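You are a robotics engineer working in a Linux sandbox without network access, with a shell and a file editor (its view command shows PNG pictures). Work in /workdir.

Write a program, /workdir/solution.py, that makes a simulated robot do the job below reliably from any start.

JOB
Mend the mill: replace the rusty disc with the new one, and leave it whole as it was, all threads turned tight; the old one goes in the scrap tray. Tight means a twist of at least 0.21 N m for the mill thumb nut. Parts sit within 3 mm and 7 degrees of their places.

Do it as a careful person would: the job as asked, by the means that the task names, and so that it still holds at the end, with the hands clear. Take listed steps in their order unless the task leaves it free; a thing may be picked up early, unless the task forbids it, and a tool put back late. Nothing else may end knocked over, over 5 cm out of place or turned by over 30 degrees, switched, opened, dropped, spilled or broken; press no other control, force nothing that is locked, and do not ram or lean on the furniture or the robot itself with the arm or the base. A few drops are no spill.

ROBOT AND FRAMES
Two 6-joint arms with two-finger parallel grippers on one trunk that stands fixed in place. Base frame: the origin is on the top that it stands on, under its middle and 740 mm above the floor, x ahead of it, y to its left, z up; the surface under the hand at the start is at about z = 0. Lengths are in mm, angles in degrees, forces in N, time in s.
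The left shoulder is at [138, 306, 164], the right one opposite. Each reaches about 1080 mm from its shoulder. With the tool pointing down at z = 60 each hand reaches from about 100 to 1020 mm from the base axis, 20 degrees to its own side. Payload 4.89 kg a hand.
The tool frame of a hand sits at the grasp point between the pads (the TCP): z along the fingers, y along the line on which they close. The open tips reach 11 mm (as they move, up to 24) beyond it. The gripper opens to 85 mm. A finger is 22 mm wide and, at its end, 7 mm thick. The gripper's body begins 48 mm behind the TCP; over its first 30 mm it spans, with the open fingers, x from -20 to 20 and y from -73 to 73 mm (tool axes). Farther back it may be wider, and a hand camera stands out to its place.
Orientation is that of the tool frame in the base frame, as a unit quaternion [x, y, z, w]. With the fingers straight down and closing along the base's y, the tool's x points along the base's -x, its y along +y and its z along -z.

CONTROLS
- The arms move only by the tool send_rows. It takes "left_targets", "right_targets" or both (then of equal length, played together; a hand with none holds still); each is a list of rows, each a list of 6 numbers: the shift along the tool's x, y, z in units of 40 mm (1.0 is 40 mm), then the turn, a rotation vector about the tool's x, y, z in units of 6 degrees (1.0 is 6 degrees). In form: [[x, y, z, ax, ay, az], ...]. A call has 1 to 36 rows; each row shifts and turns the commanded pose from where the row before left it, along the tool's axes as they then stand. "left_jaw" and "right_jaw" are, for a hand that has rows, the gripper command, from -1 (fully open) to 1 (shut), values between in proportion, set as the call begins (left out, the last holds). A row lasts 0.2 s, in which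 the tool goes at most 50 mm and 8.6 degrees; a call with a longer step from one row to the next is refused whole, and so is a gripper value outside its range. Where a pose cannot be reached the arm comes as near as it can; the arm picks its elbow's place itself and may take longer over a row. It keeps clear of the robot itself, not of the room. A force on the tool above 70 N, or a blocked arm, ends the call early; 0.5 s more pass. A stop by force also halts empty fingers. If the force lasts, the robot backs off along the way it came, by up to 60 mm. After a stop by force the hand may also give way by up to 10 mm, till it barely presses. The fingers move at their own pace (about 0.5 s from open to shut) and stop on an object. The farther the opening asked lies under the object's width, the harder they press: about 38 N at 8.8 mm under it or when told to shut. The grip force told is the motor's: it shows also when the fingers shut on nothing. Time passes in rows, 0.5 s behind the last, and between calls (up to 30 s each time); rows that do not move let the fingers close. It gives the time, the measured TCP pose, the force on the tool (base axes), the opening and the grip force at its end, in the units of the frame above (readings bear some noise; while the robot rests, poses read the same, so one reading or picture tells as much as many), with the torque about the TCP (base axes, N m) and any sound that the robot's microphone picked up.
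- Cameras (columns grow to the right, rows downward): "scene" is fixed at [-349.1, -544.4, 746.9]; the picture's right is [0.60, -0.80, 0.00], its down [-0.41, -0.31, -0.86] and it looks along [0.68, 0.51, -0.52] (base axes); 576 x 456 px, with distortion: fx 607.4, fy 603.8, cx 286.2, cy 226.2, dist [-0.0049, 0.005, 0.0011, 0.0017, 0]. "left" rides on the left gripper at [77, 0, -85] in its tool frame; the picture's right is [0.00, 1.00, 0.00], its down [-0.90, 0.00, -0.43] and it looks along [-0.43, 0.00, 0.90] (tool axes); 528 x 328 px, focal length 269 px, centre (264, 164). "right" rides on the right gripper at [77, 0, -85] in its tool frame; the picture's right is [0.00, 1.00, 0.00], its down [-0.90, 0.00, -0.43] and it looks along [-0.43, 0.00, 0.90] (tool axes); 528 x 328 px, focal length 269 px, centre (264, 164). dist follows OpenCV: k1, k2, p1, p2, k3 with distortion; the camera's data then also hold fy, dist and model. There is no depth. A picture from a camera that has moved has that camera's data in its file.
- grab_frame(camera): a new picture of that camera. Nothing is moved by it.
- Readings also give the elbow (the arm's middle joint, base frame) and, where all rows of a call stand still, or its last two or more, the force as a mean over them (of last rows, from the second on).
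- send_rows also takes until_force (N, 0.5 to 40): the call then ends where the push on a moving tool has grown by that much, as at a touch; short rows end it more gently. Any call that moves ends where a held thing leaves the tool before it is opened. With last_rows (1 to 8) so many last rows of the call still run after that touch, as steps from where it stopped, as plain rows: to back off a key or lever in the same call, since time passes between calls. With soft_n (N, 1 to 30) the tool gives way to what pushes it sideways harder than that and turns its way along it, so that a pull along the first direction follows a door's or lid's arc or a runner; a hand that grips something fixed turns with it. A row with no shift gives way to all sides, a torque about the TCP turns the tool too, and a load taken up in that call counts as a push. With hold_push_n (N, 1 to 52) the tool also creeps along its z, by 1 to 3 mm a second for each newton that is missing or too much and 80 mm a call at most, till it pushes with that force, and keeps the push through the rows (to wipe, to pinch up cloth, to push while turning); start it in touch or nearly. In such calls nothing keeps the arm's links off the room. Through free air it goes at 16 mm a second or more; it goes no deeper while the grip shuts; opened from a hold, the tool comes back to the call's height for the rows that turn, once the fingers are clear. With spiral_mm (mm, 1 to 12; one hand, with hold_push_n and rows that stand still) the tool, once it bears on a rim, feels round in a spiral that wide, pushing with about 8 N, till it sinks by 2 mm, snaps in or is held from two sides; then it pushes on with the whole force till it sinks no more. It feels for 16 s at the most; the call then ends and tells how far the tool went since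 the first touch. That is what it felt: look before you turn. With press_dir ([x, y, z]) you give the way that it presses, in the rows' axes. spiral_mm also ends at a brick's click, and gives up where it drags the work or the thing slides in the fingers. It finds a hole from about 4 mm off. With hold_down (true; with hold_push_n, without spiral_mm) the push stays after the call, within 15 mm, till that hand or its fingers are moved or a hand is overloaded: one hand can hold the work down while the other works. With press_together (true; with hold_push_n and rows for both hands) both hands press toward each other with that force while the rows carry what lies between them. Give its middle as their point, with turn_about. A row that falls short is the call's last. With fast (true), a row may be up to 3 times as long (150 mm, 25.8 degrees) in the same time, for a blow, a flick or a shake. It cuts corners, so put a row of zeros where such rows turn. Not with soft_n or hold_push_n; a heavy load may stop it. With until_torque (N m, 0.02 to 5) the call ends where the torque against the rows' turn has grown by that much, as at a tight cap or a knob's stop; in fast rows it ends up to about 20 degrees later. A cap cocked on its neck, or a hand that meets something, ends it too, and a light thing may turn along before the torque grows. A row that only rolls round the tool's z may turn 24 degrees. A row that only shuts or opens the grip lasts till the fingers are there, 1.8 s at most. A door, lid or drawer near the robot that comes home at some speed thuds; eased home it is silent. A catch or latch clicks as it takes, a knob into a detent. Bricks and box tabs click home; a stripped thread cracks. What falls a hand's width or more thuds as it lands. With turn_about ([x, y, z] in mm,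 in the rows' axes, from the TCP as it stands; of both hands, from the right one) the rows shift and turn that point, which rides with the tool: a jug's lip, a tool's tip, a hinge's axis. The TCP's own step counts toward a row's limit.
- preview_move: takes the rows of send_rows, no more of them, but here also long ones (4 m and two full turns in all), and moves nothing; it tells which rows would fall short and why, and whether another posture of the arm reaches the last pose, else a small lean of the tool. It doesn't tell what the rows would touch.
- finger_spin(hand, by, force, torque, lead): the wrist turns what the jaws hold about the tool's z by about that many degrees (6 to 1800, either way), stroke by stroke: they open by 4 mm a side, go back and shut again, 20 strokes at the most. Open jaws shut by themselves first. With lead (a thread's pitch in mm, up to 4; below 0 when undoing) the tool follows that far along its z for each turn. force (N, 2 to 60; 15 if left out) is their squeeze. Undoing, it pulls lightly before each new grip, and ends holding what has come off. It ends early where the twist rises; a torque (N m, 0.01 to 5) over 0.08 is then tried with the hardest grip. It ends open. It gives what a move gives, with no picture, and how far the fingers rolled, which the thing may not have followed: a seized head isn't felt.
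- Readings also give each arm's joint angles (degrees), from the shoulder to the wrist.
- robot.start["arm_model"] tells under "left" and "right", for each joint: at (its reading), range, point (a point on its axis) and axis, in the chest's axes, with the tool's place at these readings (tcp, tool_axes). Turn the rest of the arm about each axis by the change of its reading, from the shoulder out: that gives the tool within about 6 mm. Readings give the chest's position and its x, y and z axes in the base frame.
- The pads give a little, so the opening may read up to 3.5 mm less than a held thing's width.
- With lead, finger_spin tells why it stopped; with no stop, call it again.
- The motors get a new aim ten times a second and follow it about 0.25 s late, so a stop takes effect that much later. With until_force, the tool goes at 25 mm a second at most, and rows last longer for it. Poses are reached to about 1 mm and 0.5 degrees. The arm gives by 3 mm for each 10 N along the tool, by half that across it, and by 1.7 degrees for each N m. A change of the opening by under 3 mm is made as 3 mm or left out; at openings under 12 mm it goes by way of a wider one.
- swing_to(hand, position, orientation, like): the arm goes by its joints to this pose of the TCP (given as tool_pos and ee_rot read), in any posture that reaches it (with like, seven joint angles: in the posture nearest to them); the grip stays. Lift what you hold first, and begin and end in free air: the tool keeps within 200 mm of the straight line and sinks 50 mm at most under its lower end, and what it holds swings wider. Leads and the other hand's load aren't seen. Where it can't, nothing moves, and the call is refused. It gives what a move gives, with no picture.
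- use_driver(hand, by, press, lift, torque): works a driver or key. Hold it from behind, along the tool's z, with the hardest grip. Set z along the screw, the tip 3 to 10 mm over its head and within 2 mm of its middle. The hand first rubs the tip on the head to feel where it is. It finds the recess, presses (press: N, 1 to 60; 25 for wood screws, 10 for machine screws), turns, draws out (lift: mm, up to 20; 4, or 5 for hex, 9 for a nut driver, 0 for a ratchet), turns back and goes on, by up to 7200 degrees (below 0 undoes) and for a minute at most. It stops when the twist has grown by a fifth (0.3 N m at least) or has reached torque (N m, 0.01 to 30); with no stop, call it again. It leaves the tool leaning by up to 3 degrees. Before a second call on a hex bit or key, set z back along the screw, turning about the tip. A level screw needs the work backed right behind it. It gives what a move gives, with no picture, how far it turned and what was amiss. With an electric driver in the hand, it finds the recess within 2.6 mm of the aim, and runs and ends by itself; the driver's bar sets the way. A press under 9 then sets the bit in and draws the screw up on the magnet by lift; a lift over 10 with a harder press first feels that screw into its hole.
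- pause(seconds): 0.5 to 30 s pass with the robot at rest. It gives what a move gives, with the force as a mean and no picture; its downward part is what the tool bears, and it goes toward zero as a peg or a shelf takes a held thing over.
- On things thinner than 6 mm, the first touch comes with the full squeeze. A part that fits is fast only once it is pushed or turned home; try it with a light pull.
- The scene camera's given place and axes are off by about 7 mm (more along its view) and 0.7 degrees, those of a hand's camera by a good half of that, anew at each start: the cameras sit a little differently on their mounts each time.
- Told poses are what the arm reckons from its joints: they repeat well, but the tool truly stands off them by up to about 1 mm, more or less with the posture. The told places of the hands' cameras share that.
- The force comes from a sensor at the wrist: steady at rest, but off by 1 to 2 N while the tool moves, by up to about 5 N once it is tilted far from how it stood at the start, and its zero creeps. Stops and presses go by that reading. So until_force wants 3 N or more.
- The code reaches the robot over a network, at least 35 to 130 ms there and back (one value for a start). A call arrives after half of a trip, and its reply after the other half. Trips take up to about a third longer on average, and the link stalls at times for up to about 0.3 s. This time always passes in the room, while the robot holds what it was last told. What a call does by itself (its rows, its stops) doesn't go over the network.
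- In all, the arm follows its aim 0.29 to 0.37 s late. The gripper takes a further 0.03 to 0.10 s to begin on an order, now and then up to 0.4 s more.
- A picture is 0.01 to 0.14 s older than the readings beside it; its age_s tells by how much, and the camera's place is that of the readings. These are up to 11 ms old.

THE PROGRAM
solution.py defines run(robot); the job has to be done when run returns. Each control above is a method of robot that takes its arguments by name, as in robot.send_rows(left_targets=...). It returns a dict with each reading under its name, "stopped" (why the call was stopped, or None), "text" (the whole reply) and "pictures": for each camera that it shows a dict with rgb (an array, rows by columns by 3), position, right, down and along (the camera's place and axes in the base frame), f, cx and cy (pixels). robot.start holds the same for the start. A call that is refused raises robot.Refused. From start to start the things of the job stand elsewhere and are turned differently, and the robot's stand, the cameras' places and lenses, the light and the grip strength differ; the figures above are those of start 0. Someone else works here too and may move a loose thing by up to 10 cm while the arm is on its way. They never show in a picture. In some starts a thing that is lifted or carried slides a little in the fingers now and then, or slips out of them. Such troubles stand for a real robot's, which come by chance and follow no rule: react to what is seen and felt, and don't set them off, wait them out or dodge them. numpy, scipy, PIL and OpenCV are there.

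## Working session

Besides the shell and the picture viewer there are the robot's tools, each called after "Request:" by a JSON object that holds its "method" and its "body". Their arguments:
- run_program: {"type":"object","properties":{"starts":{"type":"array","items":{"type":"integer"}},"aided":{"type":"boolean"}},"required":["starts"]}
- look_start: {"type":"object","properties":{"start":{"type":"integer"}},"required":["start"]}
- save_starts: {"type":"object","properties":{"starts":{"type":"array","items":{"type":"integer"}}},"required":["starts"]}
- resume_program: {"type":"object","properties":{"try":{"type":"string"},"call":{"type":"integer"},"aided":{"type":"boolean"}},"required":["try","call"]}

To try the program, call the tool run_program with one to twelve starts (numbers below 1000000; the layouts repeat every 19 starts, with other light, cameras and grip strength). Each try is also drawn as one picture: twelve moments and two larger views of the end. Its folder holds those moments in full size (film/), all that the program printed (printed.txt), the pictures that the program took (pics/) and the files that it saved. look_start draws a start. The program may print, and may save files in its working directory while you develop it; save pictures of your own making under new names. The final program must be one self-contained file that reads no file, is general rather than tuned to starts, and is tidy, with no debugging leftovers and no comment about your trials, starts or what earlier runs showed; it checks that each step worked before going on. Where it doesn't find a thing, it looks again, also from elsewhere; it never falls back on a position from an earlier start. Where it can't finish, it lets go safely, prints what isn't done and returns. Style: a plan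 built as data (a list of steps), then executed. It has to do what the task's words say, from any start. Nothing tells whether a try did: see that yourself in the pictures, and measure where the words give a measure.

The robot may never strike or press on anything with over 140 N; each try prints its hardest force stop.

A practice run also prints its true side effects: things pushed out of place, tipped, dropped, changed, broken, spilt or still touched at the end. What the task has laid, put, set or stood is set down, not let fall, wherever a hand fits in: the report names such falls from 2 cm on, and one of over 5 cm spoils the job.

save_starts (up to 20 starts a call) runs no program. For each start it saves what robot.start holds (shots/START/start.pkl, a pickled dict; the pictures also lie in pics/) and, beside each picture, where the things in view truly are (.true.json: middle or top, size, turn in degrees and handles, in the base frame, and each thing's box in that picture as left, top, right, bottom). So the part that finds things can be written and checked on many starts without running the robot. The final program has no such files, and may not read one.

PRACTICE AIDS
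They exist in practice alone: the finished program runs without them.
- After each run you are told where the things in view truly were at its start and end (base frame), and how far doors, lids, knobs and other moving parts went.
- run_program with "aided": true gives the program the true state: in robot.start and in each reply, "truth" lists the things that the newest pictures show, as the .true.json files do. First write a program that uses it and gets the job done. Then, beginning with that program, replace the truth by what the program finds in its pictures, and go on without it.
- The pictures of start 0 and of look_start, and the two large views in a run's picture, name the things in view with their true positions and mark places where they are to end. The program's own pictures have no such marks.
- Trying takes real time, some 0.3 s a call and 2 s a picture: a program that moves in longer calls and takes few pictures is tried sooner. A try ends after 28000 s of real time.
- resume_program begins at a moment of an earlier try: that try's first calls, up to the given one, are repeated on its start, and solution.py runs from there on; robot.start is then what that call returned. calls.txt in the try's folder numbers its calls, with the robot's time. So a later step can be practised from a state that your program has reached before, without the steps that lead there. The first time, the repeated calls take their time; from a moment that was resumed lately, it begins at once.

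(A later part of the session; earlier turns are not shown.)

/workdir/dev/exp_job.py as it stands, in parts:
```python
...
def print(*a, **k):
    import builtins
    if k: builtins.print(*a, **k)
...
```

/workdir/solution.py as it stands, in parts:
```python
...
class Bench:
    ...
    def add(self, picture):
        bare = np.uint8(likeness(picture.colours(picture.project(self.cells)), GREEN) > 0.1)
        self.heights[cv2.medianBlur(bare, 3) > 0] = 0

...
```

```bash
cd /workdir; cat src/c_parts.py
```

```text
# ---------------------------------------------------------------- the parts

@dataclass(frozen=True, eq=False)
class Grip:
    """How a part is held: the hand's pose in the part's frame, and how unwelcome that is."""
    offset: np.ndarray
    yaw: float
    lean: float = 0.0
    cost: float = 0.0
    tipped: object = None    # for a fallen part: the same hold once the hand has tipped it up

    def pose(self, place):
        return Pose(place.carry(self.offset), place.turn + self.yaw, self.lean)

    def place(self, pose):
        turn = pose.yaw - self.yaw
        return Place(pose.pos - about_z(turn) @ self.offset, turn)

    def ball(self, part, pose):
        """A ball as wide as the held part that reaches down as far as the part may hang."""
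        attitude = pose.rot @ Pose(self.offset, self.yaw, self.lean).rot.T
        middle = pose.pos + attitude @ (part.looks.middle + part.looks.radius * UP - self.offset)
        return middle - part.sag * UP, part.looks.radius


@dataclass(frozen=True, eq=False)
class Part:
    """A part as it stands upright, or as it lies after a fall: then it has the same name."""
    name: str
    looks: Looks
    height: float
    period: float            # it is alike after this turn
    sure: float              # a match of this quality is the part
    doubt: float = 1.5       # its turn is seen to within this
    seat: float = 0          # height of its underside on the mill
    key: float = 0           # how far it stays up there when it is turned wrongly
    spins: bool = False      # on the mill nothing holds it to its turn
    sag: float = 0           # how far it may sink by swinging in the fingers
    width: float = 0         # between the fingers
    opening: float = 0       # of the fingers on the way to it
    grips: tuple = ()        # those that fit on the mill or tip it up, the better one first
    spare_grips: tuple = ()  # those that only serve to lay it out anew
    aside: tuple = (0, 0)    # where it is best laid down, from the mill, if there is room
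    tips_to: object = None   # what a fallen part is once it is tipped up
    blocks: tuple = ()       # the top corners of its pieces, where its edges do not tell its bulk


def spare_grips(offset, *yaws):
    """Upright grips, and the same slanted about the pads, for where the hand lacks room."""
    def grip(yaw, lean):
        shift = vec(-14 * math.sin(math.radians(lean)), 0, 0.08 * abs(lean))
        return Grip(offset + about_z(yaw) @ shift, yaw, lean, 20 + 0.6 * abs(lean))

    return tuple(grip(yaw, lean) for yaw in yaws for lean in (0, 25, -25))


def rim_grip(yaw, lean, cost=0):
    """The fingertips on a disc's rim, just above its underside."""
    slant = math.radians(abs(lean))
    offset = vec(-0.15 * lean, 0, 2 + 19.7 * math.cos(slant) + 11 * math.sin(slant))
    return Grip(about_z(yaw) @ offset, yaw, lean, cost)


def tipping_grips(offset, foot, tilt=90, turn=0):
    """Slanted grips from +x. With the hand slanted the other way, the part stands on its point `foot`."""
    tipped = about_z(turn) @ about_y(-tilt) @ (offset - foot)
    return (Grip(offset, 0, 40 - tilt, tipped=Grip(tipped, turn, 40)),
            Grip(offset, 180, 40, cost=5, tipped=Grip(tipped, turn + 180, 40 - tilt)))


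def hopper_top(z):
    return [(DARKER, ring(58, z, 48)), (LIGHTER, ring(55, z, 48)), (LIGHTER, tabs(4, 59, 80, z))]


def crank_arm(z):
    return [(RED, line((0, -20, z + 14), (0, -60, z + 14), 8)), (TAN, ring(5, z + 46, 8, y=-80))]


def disc_looks(tint):
    corners = lattice((-4.6, 4.6), (-37, 37), np.arange(2, 10, 1.5))
    return Looks(
        edges=[(EITHER, ring(28, 16, 32)), (LIGHTER, ring(4.8, 16, 10)), (EITHER, tabs(4.6, 28.5, 37, 10))],
        skirt=[(EITHER, ring(28, 0)), (EITHER, mirrored(line((4.6, 37, 0.6), (-4.6, 37, 0.6), 6))),
               (EITHER, np.hstack([corners, np.sign(corners) * (0.9, 0.4, 0)]))],
        core=[(tint, ring(10, 16, 8)), (tint, ring(23, 16, 12)), (GROUND, ring(38, 12, 14))],
        marks=[(tint, mirrored(ring(2, 10, 3, y=32.5)))])


TRAY_FLOOR = 4

# The hand leans on the mill's discs, so that the spindle passes beside the gripper's body.
LEANING_GRIPS = (rim_grip(-90, 33), rim_grip(90, 33))
RIM_GRIPS = tuple(rim_grip(90 + skew, lean, 20 + 0.3 * abs(lean) + 0.6 * abs(skew))
                  for skew in (0, 30, -30) for lean in (0, 20, -20))

NUT = Part(
    "thumb nut",
    Looks(edges=[(LIGHTER, ring(4.2, 18, 16)), (DARKER, ring(5.9, 18, 16)), (EITHER, polygon(8, 15.5, 18))],
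          skirt=[(LIGHTER, ring(15, 0, 16))],
          core=[(BRASS, ring(5, 18, 8)), (DARK, ring(11, 18, 10))]),
    height=18, period=45, sure=0.23, doubt=23, seat=162, width=29.5, opening=55, aside=(210, 330),
    grips=(Grip(vec(0, 0, 26), 67.5),), spare_grips=spare_grips(vec(0, 0, 26), 67.5))
CRANK = Part(
    "crank",
    Looks(edges=[(EITHER, ring(14.5, 18)), (LIGHTER, ring(5.2, 18, 10)), (EITHER, ring(7.8, 52, 10, y=-80)),
                 (EITHER, line((8, -62, 14), (8, -18, 14), 10)), (EITHER, line((-8, -18, 14), (-8, -62, 14), 10))],
          core=[(RED, ring(10, 18, 10)), (GROUND, ring(22, 18, 10))],
          marks=crank_arm(0)),
    height=52, period=360, sure=0.29, seat=144, key=6, spins=True, width=28.8, opening=55, aside=(120, 150),
    grips=(Grip(vec(0, 0, 27), 90),),
    spare_grips=spare_grips(vec(0, 0, 27), 90, -90) + spare_grips(vec(0, -80, 53), 0, 90, 180, -90),
    blocks=(lattice((-14, 14), (-93, 14), [18]), ring(14, 52, y=-80)[:, :3]))
HOPPER = Part(
    "hopper",
    Looks(edges=hopper_top(100),
          core=[(STEEL, ring(56.5, 100)), (DARK, ring(44, 100, 16)), (GROUND, ring(68, 100, 16))],
          marks=[(DARK, mirrored(line((0, 62, 100), (0, 78, 100))))]),
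    height=100, period=180, sure=0.2, seat=39, sag=50, width=8, opening=35, aside=(240, 480),
    grips=(Grip(vec(0, 69.5, 100), 90),), spare_grips=(Grip(vec(0, 69.5, 100), -90, cost=20),))
AUGER = Part(
    "auger",
    Looks(edges=[(LIGHTER, ring(4.3, 75)), (EITHER, polygon(6, 8.7, 75))],
          core=[(HOLE, ring(1.5, 75, 5)), (STEEL, ring(6.5, 75, 10)), (GROUND, ring(20, 70, 10))]),
    height=75, period=60, sure=0.3, doubt=30, seat=78, key=6, width=29.9, opening=60, aside=(90, 480),
    grips=(Grip(vec(0, 0, 67.5), -90),), spare_grips=spare_grips(vec(0, 0, 67.5), -90), blocks=(ring(15, 75)[:, :3],))
RUNNER = Part(
    "runner",
    Looks(edges=[(EITHER, ring(28, 16, 32)), (LIGHTER, ring(4.3, 25, 10)), (EITHER, polygon(6, 9.2, 25, 2)),
                 *[(LIGHTER, ring(4.3, 16, 6, x, y)) for x, y in ring(21, 0, 6)[:, :2]]],
          skirt=[(LIGHTER, ring(28, 0))],
          core=[(DARK, ring(13, 16, 8)), (DARK, ring(25, 16, 12)), (GROUND, ring(38, 12, 14)),
                (HOLE, ring(1.5, 25, 4))]),
    height=25, period=60, sure=0.23, seat=62, spins=True, width=56, opening=72, aside=(210, 210),
    grips=LEANING_GRIPS, spare_grips=RIM_GRIPS)
OLD_DISC = Part(
    "rusty disc", disc_looks(RUST),
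    height=16, period=180, sure=0.2, seat=46, key=7.5, width=56, opening=72, aside=(210, 210),
    grips=LEANING_GRIPS, spare_grips=RIM_GRIPS)
NEW_DISC = replace(OLD_DISC, name="new disc", looks=disc_looks(STEEL), sure=0.28)
TRAY = Part(
    "scrap tray",
    Looks(edges=[(EITHER, outline((65, -75, 25), (65, 75, 25), (-65, 75, 25), (-65, -75, 25), (65, -75, 25),
                                  count=10))],
          core=[(YELLOW, ring(40, 25, 12)), (YELLOW, ring(60, 25)), (GREEN, ring(105, 25))]),
    height=25, period=180, sure=0.25,
    blocks=(lattice((-65, 65), (-75, 75), [TRAY_FLOOR]),
            *(lattice([x], (-75, 75), [25]) for x in (-65, 65)), *(lattice((-65, 65), [y], [25]) for y in (-75, 75))))
MILL = Part(
    "mill",
    Looks(edges=hopper_top(139),
          core=[(STEEL, ring(56.5, 139)), (DARK, ring(44, 139, 16)), (DARK, ring(11, 180, 8)),
                (GREEN, ring(85, 139, 12))],
          marks=crank_arm(144)),
    height=180, period=360, sure=0.15)


def fallen(part, looks, height, width, grips, spares, period=360, sure=0.3):
    """A way in which the part may lie after a fall. On its side, its top points along +x."""
    return Part(part.name, looks, height, period, sure, width=width, opening=width + 28, grips=grips,
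                spare_grips=spares, aside=(210, 180), tips_to=part)


def crank_on_side(side):
    """Measured from the middle of its knob, with its arm running to that side."""
    arm = [(-21, -8, 20), (-31, -8, 20), (-31, 66, 20), (-31, 94, 15), (-13, 94, 15), (-13, 66, 15), (-21, 64, 20),
           (-21, 14, 20)]
    looks = Looks(edges=[(EITHER, mirrored(outline((21, 0, 13), (21, 8, 13), (8, 13, 13), (-10, 13, 13), count=3))),
                         (EITHER, outline(*(np.array(arm) * (1, side, 1)), count=6))],
                  core=[(TAN, ring(6, 25, 8)), (GROUND, ring(38, 13, 14))],
                  marks=[(RED, line((-26, 0, 22), (-26, 60 * side, 22), 8)), (RED, ring(5, 28, 6, -22, 80 * side))])
    grips = tipping_grips(vec(7, 0, 24.5), foot=vec(-31, 80 * side, 13.5), turn=90 - 90 * side)
    spares = spare_grips(vec(0, 0, 26), 0, 180) + spare_grips(vec(-26, 45 * side, 29), 90, -90)
    return fallen(CRANK, looks, 29, 26, grips, spares)


AUGER_ON_SIDE = fallen(
    AUGER,
    Looks(edges=[(GREENER, mirrored(outline((37.5, 0, 21), (37.5, 6, 19), (27, 9, 19), (5, 11, 19), (-16, 12, 19),
                                            (-37.5, 12, 19), (-37.5, 0, 26)))),
                 *[(EITHER, line((x, -7, 26), (x, 7, 26), 2)) for x in np.arange(-28, -7, 1.5)]],
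          core=[(BARE_METAL, ring(6, 26, 8)), (GROUND, ring(50, 10, 14))],
          marks=[(BARE_METAL, mirrored(outline((34, 2, 22), (-20, 5, 26), (-35, 8, 22)))),
                 (GROUND, mirrored(outline((42, 0, 15), (36, 13, 15), (-35, 20, 15))))]),
    height=30, width=29.5, sure=0.22,
    grips=tipping_grips(vec(8, 0, 24.5), foot=vec(-37.5, 0, 14.5)), spares=spare_grips(vec(-5, 0, 26), 0, 180))
HOPPER_ON_SIDE = fallen(
    HOPPER,
    Looks(edges=[(GREENER, mirrored(outline((47, 57, 60), (34, 57, 58), (-1, 31, 52), (-14, 41, 50), (-49, 41, 45),
                                            (-55, 30, 71), (-57, 0, 83), count=6))),
                 (EITHER, mirrored(outline((47, 55, 75), (42, 35, 104), (39, 0, 116))))],
          core=[(BARE_METAL, ring(20, 85, 12)), (GROUND, ring(95, 50, 16))],
          marks=[(BARE_METAL, mirrored(outline((35, 45, 85), (0, 15, 78), (-20, 28, 75), (-48, 28, 72)))),
                 (GROUND, mirrored(outline((-2, 42, 50), (-50, 50, 42), (-66, 0, 80))))]),
    height=117, width=4, sure=0.17, spares=(),
    grips=tipping_grips(vec(50, 56, 66), foot=vec(-49, 0, 41.5), tilt=80))
NUT_ON_EDGE = fallen(
    NUT,
    Looks(edges=[(EITHER, mirrored(outline((6.5, 0, 27), (6.5, 14.5, 18), (-6.5, 14.5, 18), (-6.5, 7, 27))))],
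          core=[(DARK, ring(3.5, 29, 8)), (GROUND, ring(25, 12, 12))],
          marks=[(BRASS, line((-10, -4, 21), (-10, 4, 21))), (DARK, mirrored(ring(2, 24, 3, y=10)))]),
    height=30, width=29.5,
    grips=tipping_grips(vec(13, 0, 24.5), foot=vec(-11.5, 0, 15)), spares=spare_grips(vec(0, 0, 28), 0, 90, 180, -90))
NUT_UPSIDE_DOWN = fallen(
    NUT_ON_EDGE,
    Looks(edges=[(LIGHTER, ring(3.9, 18, 16)), (DARKER, ring(8.5, 18, 16)), (EITHER, polygon(8, 15.5, 12, turn=22.5))],
          skirt=[(LIGHTER, ring(15, 0, 16))],
          core=[(BRASS + YELLOW, ring(7, 18, 8)), (DARK, ring(12.5, 13, 10))]),
    height=18, width=29.5, period=45,
    grips=tipping_grips(vec(10, 0, 24.5), foot=vec(-15, 0, 6.5)), spares=spare_grips(vec(0, 0, 25), 0))

FALLEN = (crank_on_side(1), crank_on_side(-1), AUGER_ON_SIDE, HOPPER_ON_SIDE, NUT_ON_EDGE, NUT_UPSIDE_DOWN)
DISCS = (OLD_DISC, NEW_DISC, RUNNER)
STACK = (OLD_DISC, RUNNER, AUGER, HOPPER, CRANK, NUT)
SPINDLE_TOP = 178
HOUSING_TOP = 56
WALL = 405             # the wall stands a little farther than this behind the mill
CLEARANCE = 40         # between what is carried and what it passes over
ROOM = 12              # is enough beside the hand
HOVER = 240            # the empty hand stays this high on its ways
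SLIDE = 5.5            # a part that lies farther off in the fingers has slid
CRANK_PLAY = 4         # of the crank on the auger's hexagon, to either side
AUGER_PLAY = 6         # of the auger on the runner's
PITCH = 1.25
THREAD = 6 * PITCH     # the loose nut rests this far above its seat
STROKE = 270           # of the wrist, on the nut
TIGHT = 0.33           # N m, with a margin over what the job asks
ATTEMPTS = 10

WIDE_VIEWS = [Pose(vec(330, -150, 430), 0, -15), Pose(vec(330, 250, 430), 0, -15)]
BENCH_VIEWS = [vec(170, 150, 430), vec(170, 400, 430), vec(0, -100, 430)]                 # from the mill
SPOTS = lattice(np.arange(-210, 331, 30), np.arange(-300, 511, 30), [0])                  # from the mill
RIGHT_ARM_WAY = [Pose(vec(480, -480, 480), -10), Pose(vec(330, -800, 480), -55), Pose(vec(60, -880, 480), -90)]
```

```bash
cd /workdir; sed -n 1,380p src/d_job.py
```

```text
# ---------------------------------------------------------------- the work

class Mender:
    """The steps of the job. Each one can be begun again after `recover`, wherever its part has got to."""

    def __init__(self, robot):
        self.robot = robot
        self.arm = Arm(robot, "left")
        self.right_arm = Arm(robot, "right")
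        self.mount = np.zeros(6)
        self.bench = Bench()
        self.mill = None         # the foot of the spindle
        self.wall = np.inf       # how far ahead the arm may go
        self.mounted = {}        # the places of the parts on the mill
        self.lying = {}          # those of the loose things on the bench
        self.mill_grips = {}     # how each part is held on the mill
        self.held = None         # the part in the fingers
        self.grip = None         # how it lies there
        self.misses = []         # the poses in which the fingers failed to get a part

    def others(self, part=None):
        """The places of all things but this part."""
        places = {**self.lying, **self.mounted}
        return {other: places[other] for other in places if not part or other.name != part.name}

    def forget(self, part):
        self.mounted.pop(part, None)
        self.lying = {other: place for other, place in self.lying.items() if other.name != part.name}

    def main_grip(self, part):
        return self.mill_grips.get(part) or part.grips[0]

    # -- moving

    def bulk(self, pose):
        """Balls round the end of the arm and round what it holds."""
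        return self.arm.balls(pose, self.arm.width) + ([self.grip.ball(self.held, pose)] if self.held else [])

    def past_wall(self, pose):
        return max(0, *(middle[0] + radius - self.wall for middle, radius in self.arm.balls(pose)))

    def clear_over(self, poses):
        """These poses, drawn back from the wall and brought to the lowest height at which the hand passes freely."""
        bench, floor = self.bench.with_parts(self.others()), 0 if self.held else HOVER
        poses = [replace(pose, pos=pose.pos - vec(self.past_wall(pose), 0)) for pose in poses]
        return [pose.at_height(max(pose.pos[2] + bench.rise(self.bulk(pose)), floor)) for pose in poses]

    def route(self, target):
        """Straight up, across no higher than need be, and straight down to the target."""
        line = [self.arm.aim, *self.arm.way_to(target, 20)]
        start, end = line[0], line[-1]
        if apart(start.pos, end.pos) < 30 and math.hypot(end.yaw - start.yaw, end.lean - start.lean) < 20:
            return spaced(line, STRIDE)
        across, steps = self.clear_over(line), np.arange(len(line))
        lowest = np.array([pose.pos[2] for pose in across])
        lowest[[0, -1]] = np.maximum(lowest[[0, -1]], (start.pos[2], end.pos[2]))
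        heights = (lowest - 30 * np.abs(steps - steps[:, None])).max(axis=1)
        return spaced([start, *(pose.at_height(z) for pose, z in zip(across, heights)), end], STRIDE)

    def reaches(self, target):
        return not self.past_wall(target) and self.arm.can_follow(self.route(target))

    def travel(self, target):
        """Goes to the target. A held part is first drawn gently off the spindle."""
        arm = self.arm
        rise = SPINDLE_TOP + 12 - self.underside() if self.held and self.over_spindle() else 0
        if rise > 0 and arm.feel(arm.aim.raised(rise), 30, step=5):
            raise Trouble(f"the {self.held.name} does not come off")
        arm.move_along(self.route(target))

    # -- looking

    def look(self):
        self.arm.send([Arm.STILL])
        return Picture(self.robot.grab_frame(camera="left")["pictures"]["left"], self.mount)

    def bench_views(self):
        return [Pose(self.mill.pos + shift, 0, -10) for shift in BENCH_VIEWS]

    def recognise(self, picture, part, near, reach):
        """How and where the part lies in the picture, and how sure that is: from 1 on, it is sure.

        As far as the picture bears out what was known, that holds.
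        """
        finds, rivals = [], [place for other, place in self.others(part).items() if TRAY not in (part, other)]
        for form in (part, *(form for form in FALLEN if form.name == part.name)):
            place, quality = locate(picture, form, near, reach)
            known = self.lying.get(form)
            if known and abs(nearest(place.turn - known.turn, 0, form.period)) <= form.doubt:
                place = replace(place, turn=known.turn)
            if known and apart(place.pos, known.pos) < 2.5 and quality > 0.5 * form.sure:
                return form, replace(place, pos=known.pos), 1
            taken = any(apart(place.pos, other.pos) < 15 for other in rivals)
            finds.append((form, place, 0 if taken else quality / form.sure))
        return max(finds, key=lambda find: find[2])

    def guesses(self, part):
        """Where the part may be: at its last place, or wherever a wide view of the bench suggests it."""
        yield from [place.pos for form, place in self.lying.items() if form.name == part.name]
        for view in WIDE_VIEWS + self.bench_views():
            self.travel(view)
            picture = self.look()
            _, place, sureness = self.recognise(picture, part, picture.target, 450)
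            if sureness > 0.6:
                yield place.pos

    def sight(self, part, near, again=False):
        """Looks for the part from above this point; tells how and where it lies, or None."""
        yaw = self.mill.turn + self.mill_grips.get(part, LEANING_GRIPS[0]).yaw
        views = self.clear_over([Pose(near + shift, yaw) for shift in (vec(0, 0), vec(90, 0), vec(90, 90))])
        view = next(filter(self.reaches, views), None)
        if not view:
            return None
        self.travel(view)
        picture = self.look()
        self.bench.add(picture)
        form, place, sureness = self.recognise(picture, part, near, 150)
        if sureness > 0.6 and apart(place.pos, near) > 30 and not again:
            return self.sight(part, place.pos, again=True)
        return (form, place) if sureness >= 1 else None

    def sightings(self, part):
        return filter(None, (self.sight(part, near) for near in self.guesses(part)))

    def find(self, part):
        for form, place in self.sightings(part):
            self.forget(part)
            self.lying[form] = place
            return place
        raise Trouble(f"the {part.name} is not to be seen")

    def slide(self):
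        """How far the held part is seen to have risen and turned in the fingers."""
        pose = self.arm.pose
        return slide_of(self.look(), self.held, self.grip.place(pose), pose)

    def has_swung(self):
        """Whether a disc may stand on edge between the slanted pads. They then sink in deeper."""
        return self.held in DISCS and self.grip.lean != 0 and 0.8 < self.held.width - self.arm.width < 6

    def check_hold(self):
        """Makes sure that the held part has not slid; tells how far it has turned."""
        rise, turn = self.slide()
        if abs(rise) > SLIDE:
            raise Trouble(f"the {self.held.name} has slid in the fingers")
        return turn

    # -- taking up

    def underside(self):
        return self.grip.place(self.arm.pose).pos[2]

    def shut_on(self, part, pose, top):
        """Feels down from above that height and shuts the fingers; tells whether they have the part."""
        arm = self.arm
        self.travel(pose.at_height(top + 35))
        arm.jaws(part.opening)
        if arm.feel(pose, 6):
            if arm.pos[2] > pose.pos[2] + TRAY_FLOOR + 2:
                raise Trouble(f"the fingers met something on the way to the {part.name}")
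            pose = pose.at_height(arm.pos[2] + 2)
        arm.settle(pose)
        arm.jaws(0)
        return abs(arm.width - part.width) < 3

    def hold(self, part, grip):
        self.forget(part)
        self.held, self.grip = (part.tips_to, grip.tipped) if grip.tipped else (part, grip)
        self.arm.least_width = self.arm.width - 4

    def best_grip(self, part, place):
        """The best grip on a lying part that the arm gets to, with its pose and the room for the hand; or None."""
        self.bench.cap(place.carry(part.looks.middle), part.looks.radius + 12, 0)
        bench, options = self.bench.with_parts(self.others(part)), []
        grips = part.grips if part.tips_to else [self.mill_grips[part]]
        for turn in np.arange(place.turn, place.turn + 359, part.period):
            for grip in (*grips, *part.spare_grips):
                pose = grip.pose(replace(place, turn=turn))
                room = bench.room(self.arm.balls(pose, part.opening))
                detour = abs(nearest(turn - self.mill.turn, 0, 360))
                misses = sum(map(pose.resembles, self.misses))
                if room > (-25 if grip in part.spare_grips else -10):
                    options.append((grip.cost + 25 * misses + 0.05 * detour - 3 * room, grip, pose, room))
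        options.sort(key=lambda option: option[0])
        return next(((grip, pose, room) for _, grip, pose, room in options if self.reaches(pose)), None)

    def take_from_bench(self, part):
        for form, place in self.sightings(part):
            choice = self.best_grip(form, place)
            if choice:
                grip, pose, room = choice
                self.forget(part)
                self.lying[form] = place
                self.misses.append(pose)
                fits = self.shut_on(form, pose, form.height if room > 0 else SPINDLE_TOP)
                if not (fits or grip in form.spare_grips and 5 < self.arm.width < form.width):
                    raise Trouble(f"the fingers did not get the {part.name}")
                self.misses.pop()
                return self.hold(form, grip)
        if part in self.lying and apart(self.lying[part].pos, self.mill.pos) < 100:
            self.forget(part)
            self.mounted[part] = self.rest_of(part)
        raise Trouble(f"the {part.name} is not to be found within reach")

    def take_from_mill(self, part):
        grip = self.mill_grips[part]
        if not self.shut_on(part, grip.pose(self.mounted[part]), SPINDLE_TOP):
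            self.forget(part)
            self.lying[part] = self.mill
            raise Trouble(f"the {part.name} is not on the mill")
        self.hold(part, grip)

    def pick(self, part):
        """Gets hold of the part wherever it is."""
        if part in self.mounted:
            self.take_from_mill(part)
        elif self.held is not part:
            self.take_from_bench(part)

    def fetch(self, part):
        """Gets hold of the part in the grip that fits on the mill. If it lies awkwardly, it is laid out anew first."""
        for _ in range(5):
            self.take_from_bench(part)
            if self.grip is self.mill_grips[part]:
                return
            self.set_down(self.free_spot(near=self.arm.pos))
        raise Trouble(f"the {part.name} keeps lying awkwardly")

    # -- putting down

    def over_spindle(self):
        return apart(self.grip.place(self.arm.pose).pos, self.mill.pos) < 15

    def rest_of(self, part):
        """Where a part comes to rest when it is let down over the spindle."""
        return self.mill.raised(part.seat + (THREAD if part is NUT else 0))

    def let_go(self):
        """Opens the fingers and draws them clear, noting where that leaves the part."""
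        arm, part = self.arm, self.held
        place = self.grip.place(arm.pose)
        if self.over_spindle():
            self.mounted[part] = replace(self.rest_of(part), turn=place.turn if part is NUT else self.mill.turn)
        else:
            self.lying[part] = replace(place, pos=vec(*place.pos[:2]))
        self.held, arm.least_width = None, 0
        arm.move(arm.aim.at_height(arm.pos[2] + 0.6))
        arm.jaws(part.opening)
        top = SPINDLE_TOP if part in self.mounted else part.height
        arm.move(arm.aim.at_height(max(top + 45, arm.pos[2] + 20)))

    def drag_flat(self, pose):
        """Draws a disc's lower edge over the bench, so that it swings back and lies on its underside."""
        arm, start = self.arm, replace(pose, lean=1.35 * pose.lean).advanced(40)
        arm.move(start.raised(CLEARANCE + 5))
        arm.feel(start.raised(-12), 4, step=3)
        arm.wipe(arm.aim.advanced(-52), 15)

    def set_down(self, place):
        """Lowers the held part till it bears on what lies under it, and lets go."""
        pose = self.grip.pose(place)
        self.travel(pose.raised(CLEARANCE + self.held.sag))
        if self.has_swung() and self.held is not OLD_DISC:
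            self.drag_flat(pose)
            return self.let_go()
        if not self.arm.feel(pose.raised(-12), 5, step=3):
            raise Trouble(f"the {self.held.name} did not come to rest")
        if self.underside() > place.pos[2] + 12 and abs(self.slide()[0]) < SLIDE:
            self.bench.pile(place.pos, 40, self.underside())
            raise Trouble(f"something lies under the {self.held.name}")
        self.let_go()

    def free_spot(self, near=None):
        """A place on the bench with room for the held part and for the hand, now and when it comes back."""
        part, bench = self.held, self.bench.with_parts(self.others())
        near = self.mill.pos + vec(*part.aside) if near is None else near
        present = self.grip.place(self.arm.pose).turn

        def cost(place):
            askew, swing = nearest(place.turn - self.mill.turn, 0, part.period), nearest(place.turn - present, 0, 360)
            return math.dist(place.pos, near) + abs(askew) + 0.3 * abs(swing)

        def poses(place):
            return self.grip.pose(place), self.main_grip(part).pose(place.turned_near(self.mill.turn, part.period))

        def roomy(place):
            return bench.room([self.grip.ball(part, poses(place)[0])]) >= ROOM and all(
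                bench.room(self.arm.balls(pose, part.opening)) >= ROOM and not self.past_wall(pose)
                for pose in poses(place))

        spots = self.mill.pos + SPOTS
        reach = apart(spots, self.arm.base)
        spots = spots[(spots[:, 0] > 180) & (reach > 300) & (reach < 850) & (apart(spots, self.mill.pos) > 170)]
        places = [Place(spot, self.mill.turn + turn) for spot in spots for turn in range(0, 360, 45)]
        for place in islice(filter(roomy, sorted(places, key=cost)), 300):
            if all(map(self.reaches, poses(place))):
                return place
        raise Trouble(f"there is no room for the {part.name}")

    def thread_on(self):
        """Lowers the held part over the spindle till it is home, feeling for the hole and for the key."""
        arm, part = self.arm, self.held
        place = self.rest_of(part)
        above = self.grip.pose(place).raised(SPINDLE_TOP - place.pos[2])
        self.travel(above.raised(CLEARANCE + part.sag))
        if self.has_swung():
            raise Trouble(f"the {part.name} has swung in the fingers")
        turn_in_the_open = self.check_hold()
        arm.settle(above.raised(25))
        twists, spirals, stops = [0, 7, -7, 14, -14, 21, -21, 29], [5, 5, 7], []
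        for _ in range(20):
            entered = self.underside() < SPINDLE_TOP - 14
            arm.feel(self.grip.pose(place).raised(-5), 12 if entered else 6, step=5)
            gap = self.underside() - place.pos[2]
            if gap < (min(min(stops) - 3.5, SLIDE) if stops else 3.5):
                return
            if not entered and self.underside() < SPINDLE_TOP - 14:
                continue
            turn, on_key = self.check_hold(), part.key and gap < part.key + SLIDE
            if not (twists if on_key else spirals):
                break
            if on_key:
                stops.append(gap)
                turn = turn_in_the_open if part is AUGER else turn    # its hexagon is lost against the mill
                place = replace(place, turn=self.mill.turn - turn + twists.pop(0))
                arm.move(arm.aim.raised(part.key + 6 - gap))
                arm.move(self.grip.pose(place).at_height(arm.aim.pos[2]))
            else:
                arm.spiral(spirals.pop(0), 8)
                place = replace(place, pos=vec(*self.grip.place(arm.pose).pos[:2], place.pos[2]))
        raise Trouble(f"the {part.name} does not go home")

    def turn_true(self):
        """Turns the held part on its seat till it is seen to stand as it did at first."""
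        arm, part = self.arm, self.held
        for tolerance in (1.5, 2, 2.5, 3):
            place = self.grip.place(arm.pose)
            error = nearest(place.turn + self.slide()[1] - self.mill.turn, 0, part.period)
            pose = self.grip.pose(replace(place, turn=place.turn - error)).raised(0.5)
            if abs(error) < tolerance or part is RUNNER and not self.reaches(pose):    # the crank will take it along
                return
            arm.move(pose)
        raise Trouble(f"the {part.name} sits turned")

    def rock_crank(self):
        """Rocks the seated crank so that the runner and then the auger are left in the middle of their play."""
        arm, middle = self.arm, self.arm.aim
        for swing in (CRANK_PLAY + AUGER_PLAY, -CRANK_PLAY - AUGER_PLAY, CRANK_PLAY):
            arm.follow(spaced([arm.aim, replace(middle, yaw=nearest(middle.yaw + swing, arm.aim.yaw, 360))], STRIDE))
        arm.move(middle)

    # -- the nut

    def grip_nut(self, stroke):
        """Shuts the fingers on the nut's flats, with the wrist wound back for that stroke."""
        arm, place = self.arm, self.mounted[NUT]
        self.travel(Pose(self.mill.pos + (SPINDLE_TOP + 45) * UP, arm.aim.yaw))
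        grip = self.mill_grips[NUT]
        grip = replace(grip, yaw=nearest(grip.yaw, arm.aim.yaw - arm.wind - stroke / 2 - place.turn, NUT.period))
        arm.move(grip.pose(place).at_height(SPINDLE_TOP + 45))
        if not self.shut_on(NUT, grip.pose(place), SPINDLE_TOP):
            raise Trouble("the fingers did not get the thumb nut")
        return grip

    def turn_nut(self, stroke, **options):
        """Turns the nut along its thread; tells whether the stroke ran to its end."""
        arm, place = self.arm, self.mounted[NUT]
        before = arm.wind
        done = arm.roll(stroke, -PITCH * stroke / 360, **options)
        turned = stroke if done else arm.wind - before
        height = np.clip(place.pos[2] + PITCH * turned / 360, NUT.seat, NUT.seat + THREAD + PITCH)
        self.mounted[NUT] = Place(vec(*place.pos[:2], height), place.turn + turned)
        return done

    def regrip_nut(self, grip, stroke):
        """Opens, winds the wrist back and shuts again; tells the new grip."""
        arm, grip = self.arm, replace(grip, yaw=grip.yaw - stroke)
        arm.jaws(42)
```

```bash
cd /workdir; sed -n '381,$p' src/d_job.py
```

```text
        arm.roll(-stroke)
        arm.settle(grip.pose(self.mounted[NUT]))
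        arm.jaws(0)
        if abs(arm.width - NUT.width) > 3:
            raise Trouble("the fingers lost the thumb nut")
        return grip

    # -- the steps

    def clear_right_arm(self):
        for pose in [self.right_arm.aim.at_height(480), *RIGHT_ARM_WAY]:
            self.right_arm.move(pose)

    def find_mill(self):
        """Finds the mill, then looks at it from four sides, which also tells how the camera sits."""
        self.mount, pictures = np.zeros(6), []
        for view in WIDE_VIEWS:
            self.travel(view)
            pictures.append(self.look())
        mill, quality = max((locate(picture, MILL, picture.target, 400) for picture in pictures), key=lambda f: f[1])
        if quality > MILL.sure:
            self.travel(Pose(mill.pos + 310 * UP))
            pictures.append(self.look())
            mill, quality = locate(pictures[-1], MILL, mill.pos, 50)
        if quality < MILL.sure:
            raise Trouble("the mill is not to be seen")
        for shift, yaw, lean in ((vec(0, 0, 225), 90, 0), (vec(0, 0, 225), -90, 0), (vec(30, 0, 280), 0, -20)):
            self.travel(Pose(mill.pos + shift, yaw, lean))
            pictures.append(self.look())
        mount, mill, misfit = calibrate(pictures[len(WIDE_VIEWS):], mill.turned_near(0, 360))
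        if misfit > 0.8:
            raise Trouble("the views of the mill do not agree")
        self.mount, self.mill, self.wall = mount, mill, mill.pos[0] + WALL
        self.mounted = {part: mill.raised(part.seat) for part in STACK}
        for picture in pictures:
            picture.remount(mount)
            self.bench.add(picture)
        self.bench.cap(mill.pos, 115, HOUSING_TOP)
        self.bench.pile(mill.pos, 60, HOUSING_TOP)
        self.bench.pile(mill.pos, 15, SPINDLE_TOP)

    def survey(self):
        """Maps the free bench and finds the scrap tray."""
        for view in self.bench_views():
            self.travel(view)
            picture = self.look()
            self.bench.add(picture)
            tray, quality = locate(picture, TRAY, picture.target, 450)
            if quality > TRAY.sure and TRAY not in self.lying:
                self.lying[TRAY] = tray.turned_near(self.mill.turn, TRAY.period)
        tray = self.lying.get(TRAY) or self.find(TRAY)
        self.bench.cap(tray.pos, TRAY.looks.radius + 15, 0)

    def choose_grips(self):
        """Picks for each part a grip that the arm reaches on the mill, if possible with play to either side."""
        for part in (*STACK, NEW_DISC):
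            def reach(grip):
                places = [Place(self.mill.pos + part.seat * UP, self.mill.turn + twist) for twist in (0, 7, -7)]
                return [self.reaches(grip.pose(place)) for place in places]

            self.mill_grips[part] = max(part.grips, key=reach)

    def unscrew(self):
        """Undoes the nut till it follows a light pull."""
        arm = self.arm
        grip = self.grip_nut(STROKE)
        for _ in range(13):
            if not self.turn_nut(STROKE):
                raise Trouble("the thumb nut does not turn")
            near_end = self.mounted[NUT].pos[2] > NUT.seat + THREAD - 2 * PITCH
            if near_end and not arm.feel(arm.aim.raised(6), 7, step=2) and arm.width > NUT.width - 3:
                return self.hold(NUT, grip)
            grip = self.regrip_nut(grip, STROKE)
        raise Trouble("the thumb nut does not come off its thread")

    def lay_aside(self, part):
        self.pick(part)
        self.set_down(self.free_spot())
        self.find(part)

    def scrap(self):
        tray = self.find(TRAY)
        self.pick(OLD_DISC)
        bench = self.bench.with_parts(self.others(TRAY))
        places = [Place(tray.pos + TRAY_FLOOR * UP, self.mill.turn + turn) for turn in (0, 45, -45, 90, -90, 135, 180)]
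        places.sort(key=lambda place: -bench.room(self.arm.balls(self.grip.pose(place))[2:]))
        place = next((place for place in places if self.reaches(self.grip.pose(place))), None)
        if not place:
            raise Trouble("the scrap tray is out of reach")
        self.set_down(place)
        if apart(self.find(OLD_DISC).pos, self.find(TRAY).pos) > 30:
            raise Trouble("the rusty disc missed the scrap tray")

    def put_on(self, part):
        if part in self.mounted:
            self.lay_aside(part)
        self.fetch(part)
        self.thread_on()
        if part.spins:
            self.turn_true()
        if part is CRANK:
            self.rock_crank()
            self.turn_true()
        self.let_go()

    def tighten(self):
        """Runs the nut down till the twist rises, then draws it tight by small turns."""
        arm = self.arm
        grip = self.grip_nut(-STROKE)
        for _ in range(13):
            near_end = self.mounted[NUT].pos[2] < NUT.seat + 1.6 * PITCH
            if not self.turn_nut(-STROKE, step=9 if near_end else 22.5, until_torque=0.12):
                break
            grip = self.regrip_nut(grip, -STROKE)
        else:
            raise Trouble("the thumb nut does not take its thread")
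        if arm.wind < -90:
            self.regrip_nut(grip, -90)
        for _ in range(15):
            if not self.turn_nut(-4, step=2) or arm.twist > TIGHT:
                break
        if arm.twist < TIGHT:
            raise Trouble("the thumb nut does not draw tight")
        self.withdraw()
        if self.mounted[NUT].pos[2] > NUT.seat + 2 * PITCH:
            raise Trouble("the thumb nut binds above its seat")

    def check_mill(self):
        self.travel(Pose(self.mill.pos + 310 * UP))
        place, quality = locate(self.look(), MILL, self.mill.pos, 20)
        self.travel(WIDE_VIEWS[-1])
        turned = abs(nearest(place.turn - self.mill.turn, 0, 360))
        if quality < MILL.sure or apart(place.pos, self.mill.pos) > 3 or turned > 7:
            raise Trouble("the mill does not look as it did")

    # -- when something goes wrong

    def withdraw(self):
        """Opens the empty fingers a little and draws them straight up."""
        arm = self.arm
        arm.jaws(min(max(arm.width + 14, 35), 85))
        arm.move(arm.aim.at_height(max(arm.pos[2], HOVER)))

    def fingers_empty(self):
        self.arm.jaws(0)
        on_spindle = apart(self.arm.pos, self.mill.pos) < 15 and self.arm.pos[2] < SPINDLE_TOP + 25
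        return self.arm.width < (11 if on_spindle else 3)

    def recover(self):
        """Leaves the hand empty, open and high up. A held part goes to a free spot or, failing that, straight down."""
        for tries_left in (3, 2, 1, 0):
            try:
                if self.held and self.fingers_empty():
                    self.let_go()
                elif self.held and tries_left > 1:
                    self.set_down(self.free_spot())
                elif self.held:
                    self.arm.feel(self.arm.aim.at_height(10), 5)
                    self.let_go()
                return self.withdraw()
            except Trouble:
                continue


PLAN = [
    ("move the right arm out of the way", Mender.clear_right_arm),
    ("find the mill", Mender.find_mill),
    ("look over the bench", Mender.survey),
    ("choose how to hold the parts", Mender.choose_grips),
    ("undo the thumb nut", Mender.unscrew),
    ("take off the thumb nut", Mender.lay_aside, NUT),
    ("take off the crank", Mender.lay_aside, CRANK),
    ("take off the hopper", Mender.lay_aside, HOPPER),
    ("take off the auger", Mender.lay_aside, AUGER),
    ("take off the runner", Mender.lay_aside, RUNNER),
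    ("put the rusty disc in the scrap tray", Mender.scrap),
    ("put on the new disc", Mender.put_on, NEW_DISC),
    ("put on the runner", Mender.put_on, RUNNER),
    ("put on the auger", Mender.put_on, AUGER),
    ("put on the hopper", Mender.put_on, HOPPER),
    ("put on the crank", Mender.put_on, CRANK),
    ("put on the thumb nut", Mender.put_on, NUT),
    ("screw the thumb nut tight", Mender.tighten),
    ("check the mill and draw the hand clear", Mender.check_mill),
]


def succeeds(mender, title, step, *arguments):
    for _ in range(ATTEMPTS):
        try:
            step(mender, *arguments)
            return True
        except Trouble as trouble:
            print(f"Could not {title}: {trouble}.")
            mender.recover()
    return False


def run(robot):
    mender = Mender(robot)
    for number, step in enumerate(PLAN):
        if not succeeds(mender, *step):
            print("Not done: " + "; ".join(title for title, *_ in PLAN[number:]) + ".")
            return
    print("The mill is mended.")
```

```bash
cd /workdir; cp -r src old/src_v5; cat src/*.py > solution.py; python3 -m pyflakes solution.py 2>&1 | head; python3 - <<'E'
import ast,re
s=open('solution.py').read()
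t=ast.parse(s)
names=set()
for n in ast.walk(t):
    if isinstance(n,(ast.FunctionDef,ast.ClassDef)): names.add(n.name)
for n in t.body:
    if isinstance(n,ast.Assign):
        for x in n.targets:
            if isinstance(x,ast.Name): names.add(x.id)
    if isinstance(n,(ast.Import,ast.ImportFrom)):
        for a in n.names: names.add(a.asname or a.name)
print([n for n in names if len(re.findall(r'\b'+n+r'\b',s))<2])
print('truth' in s, 'open(' in s)
E
python3 -c "import solution"
```

```text
python3.13: No module named pyflakes
['run']
False False
```

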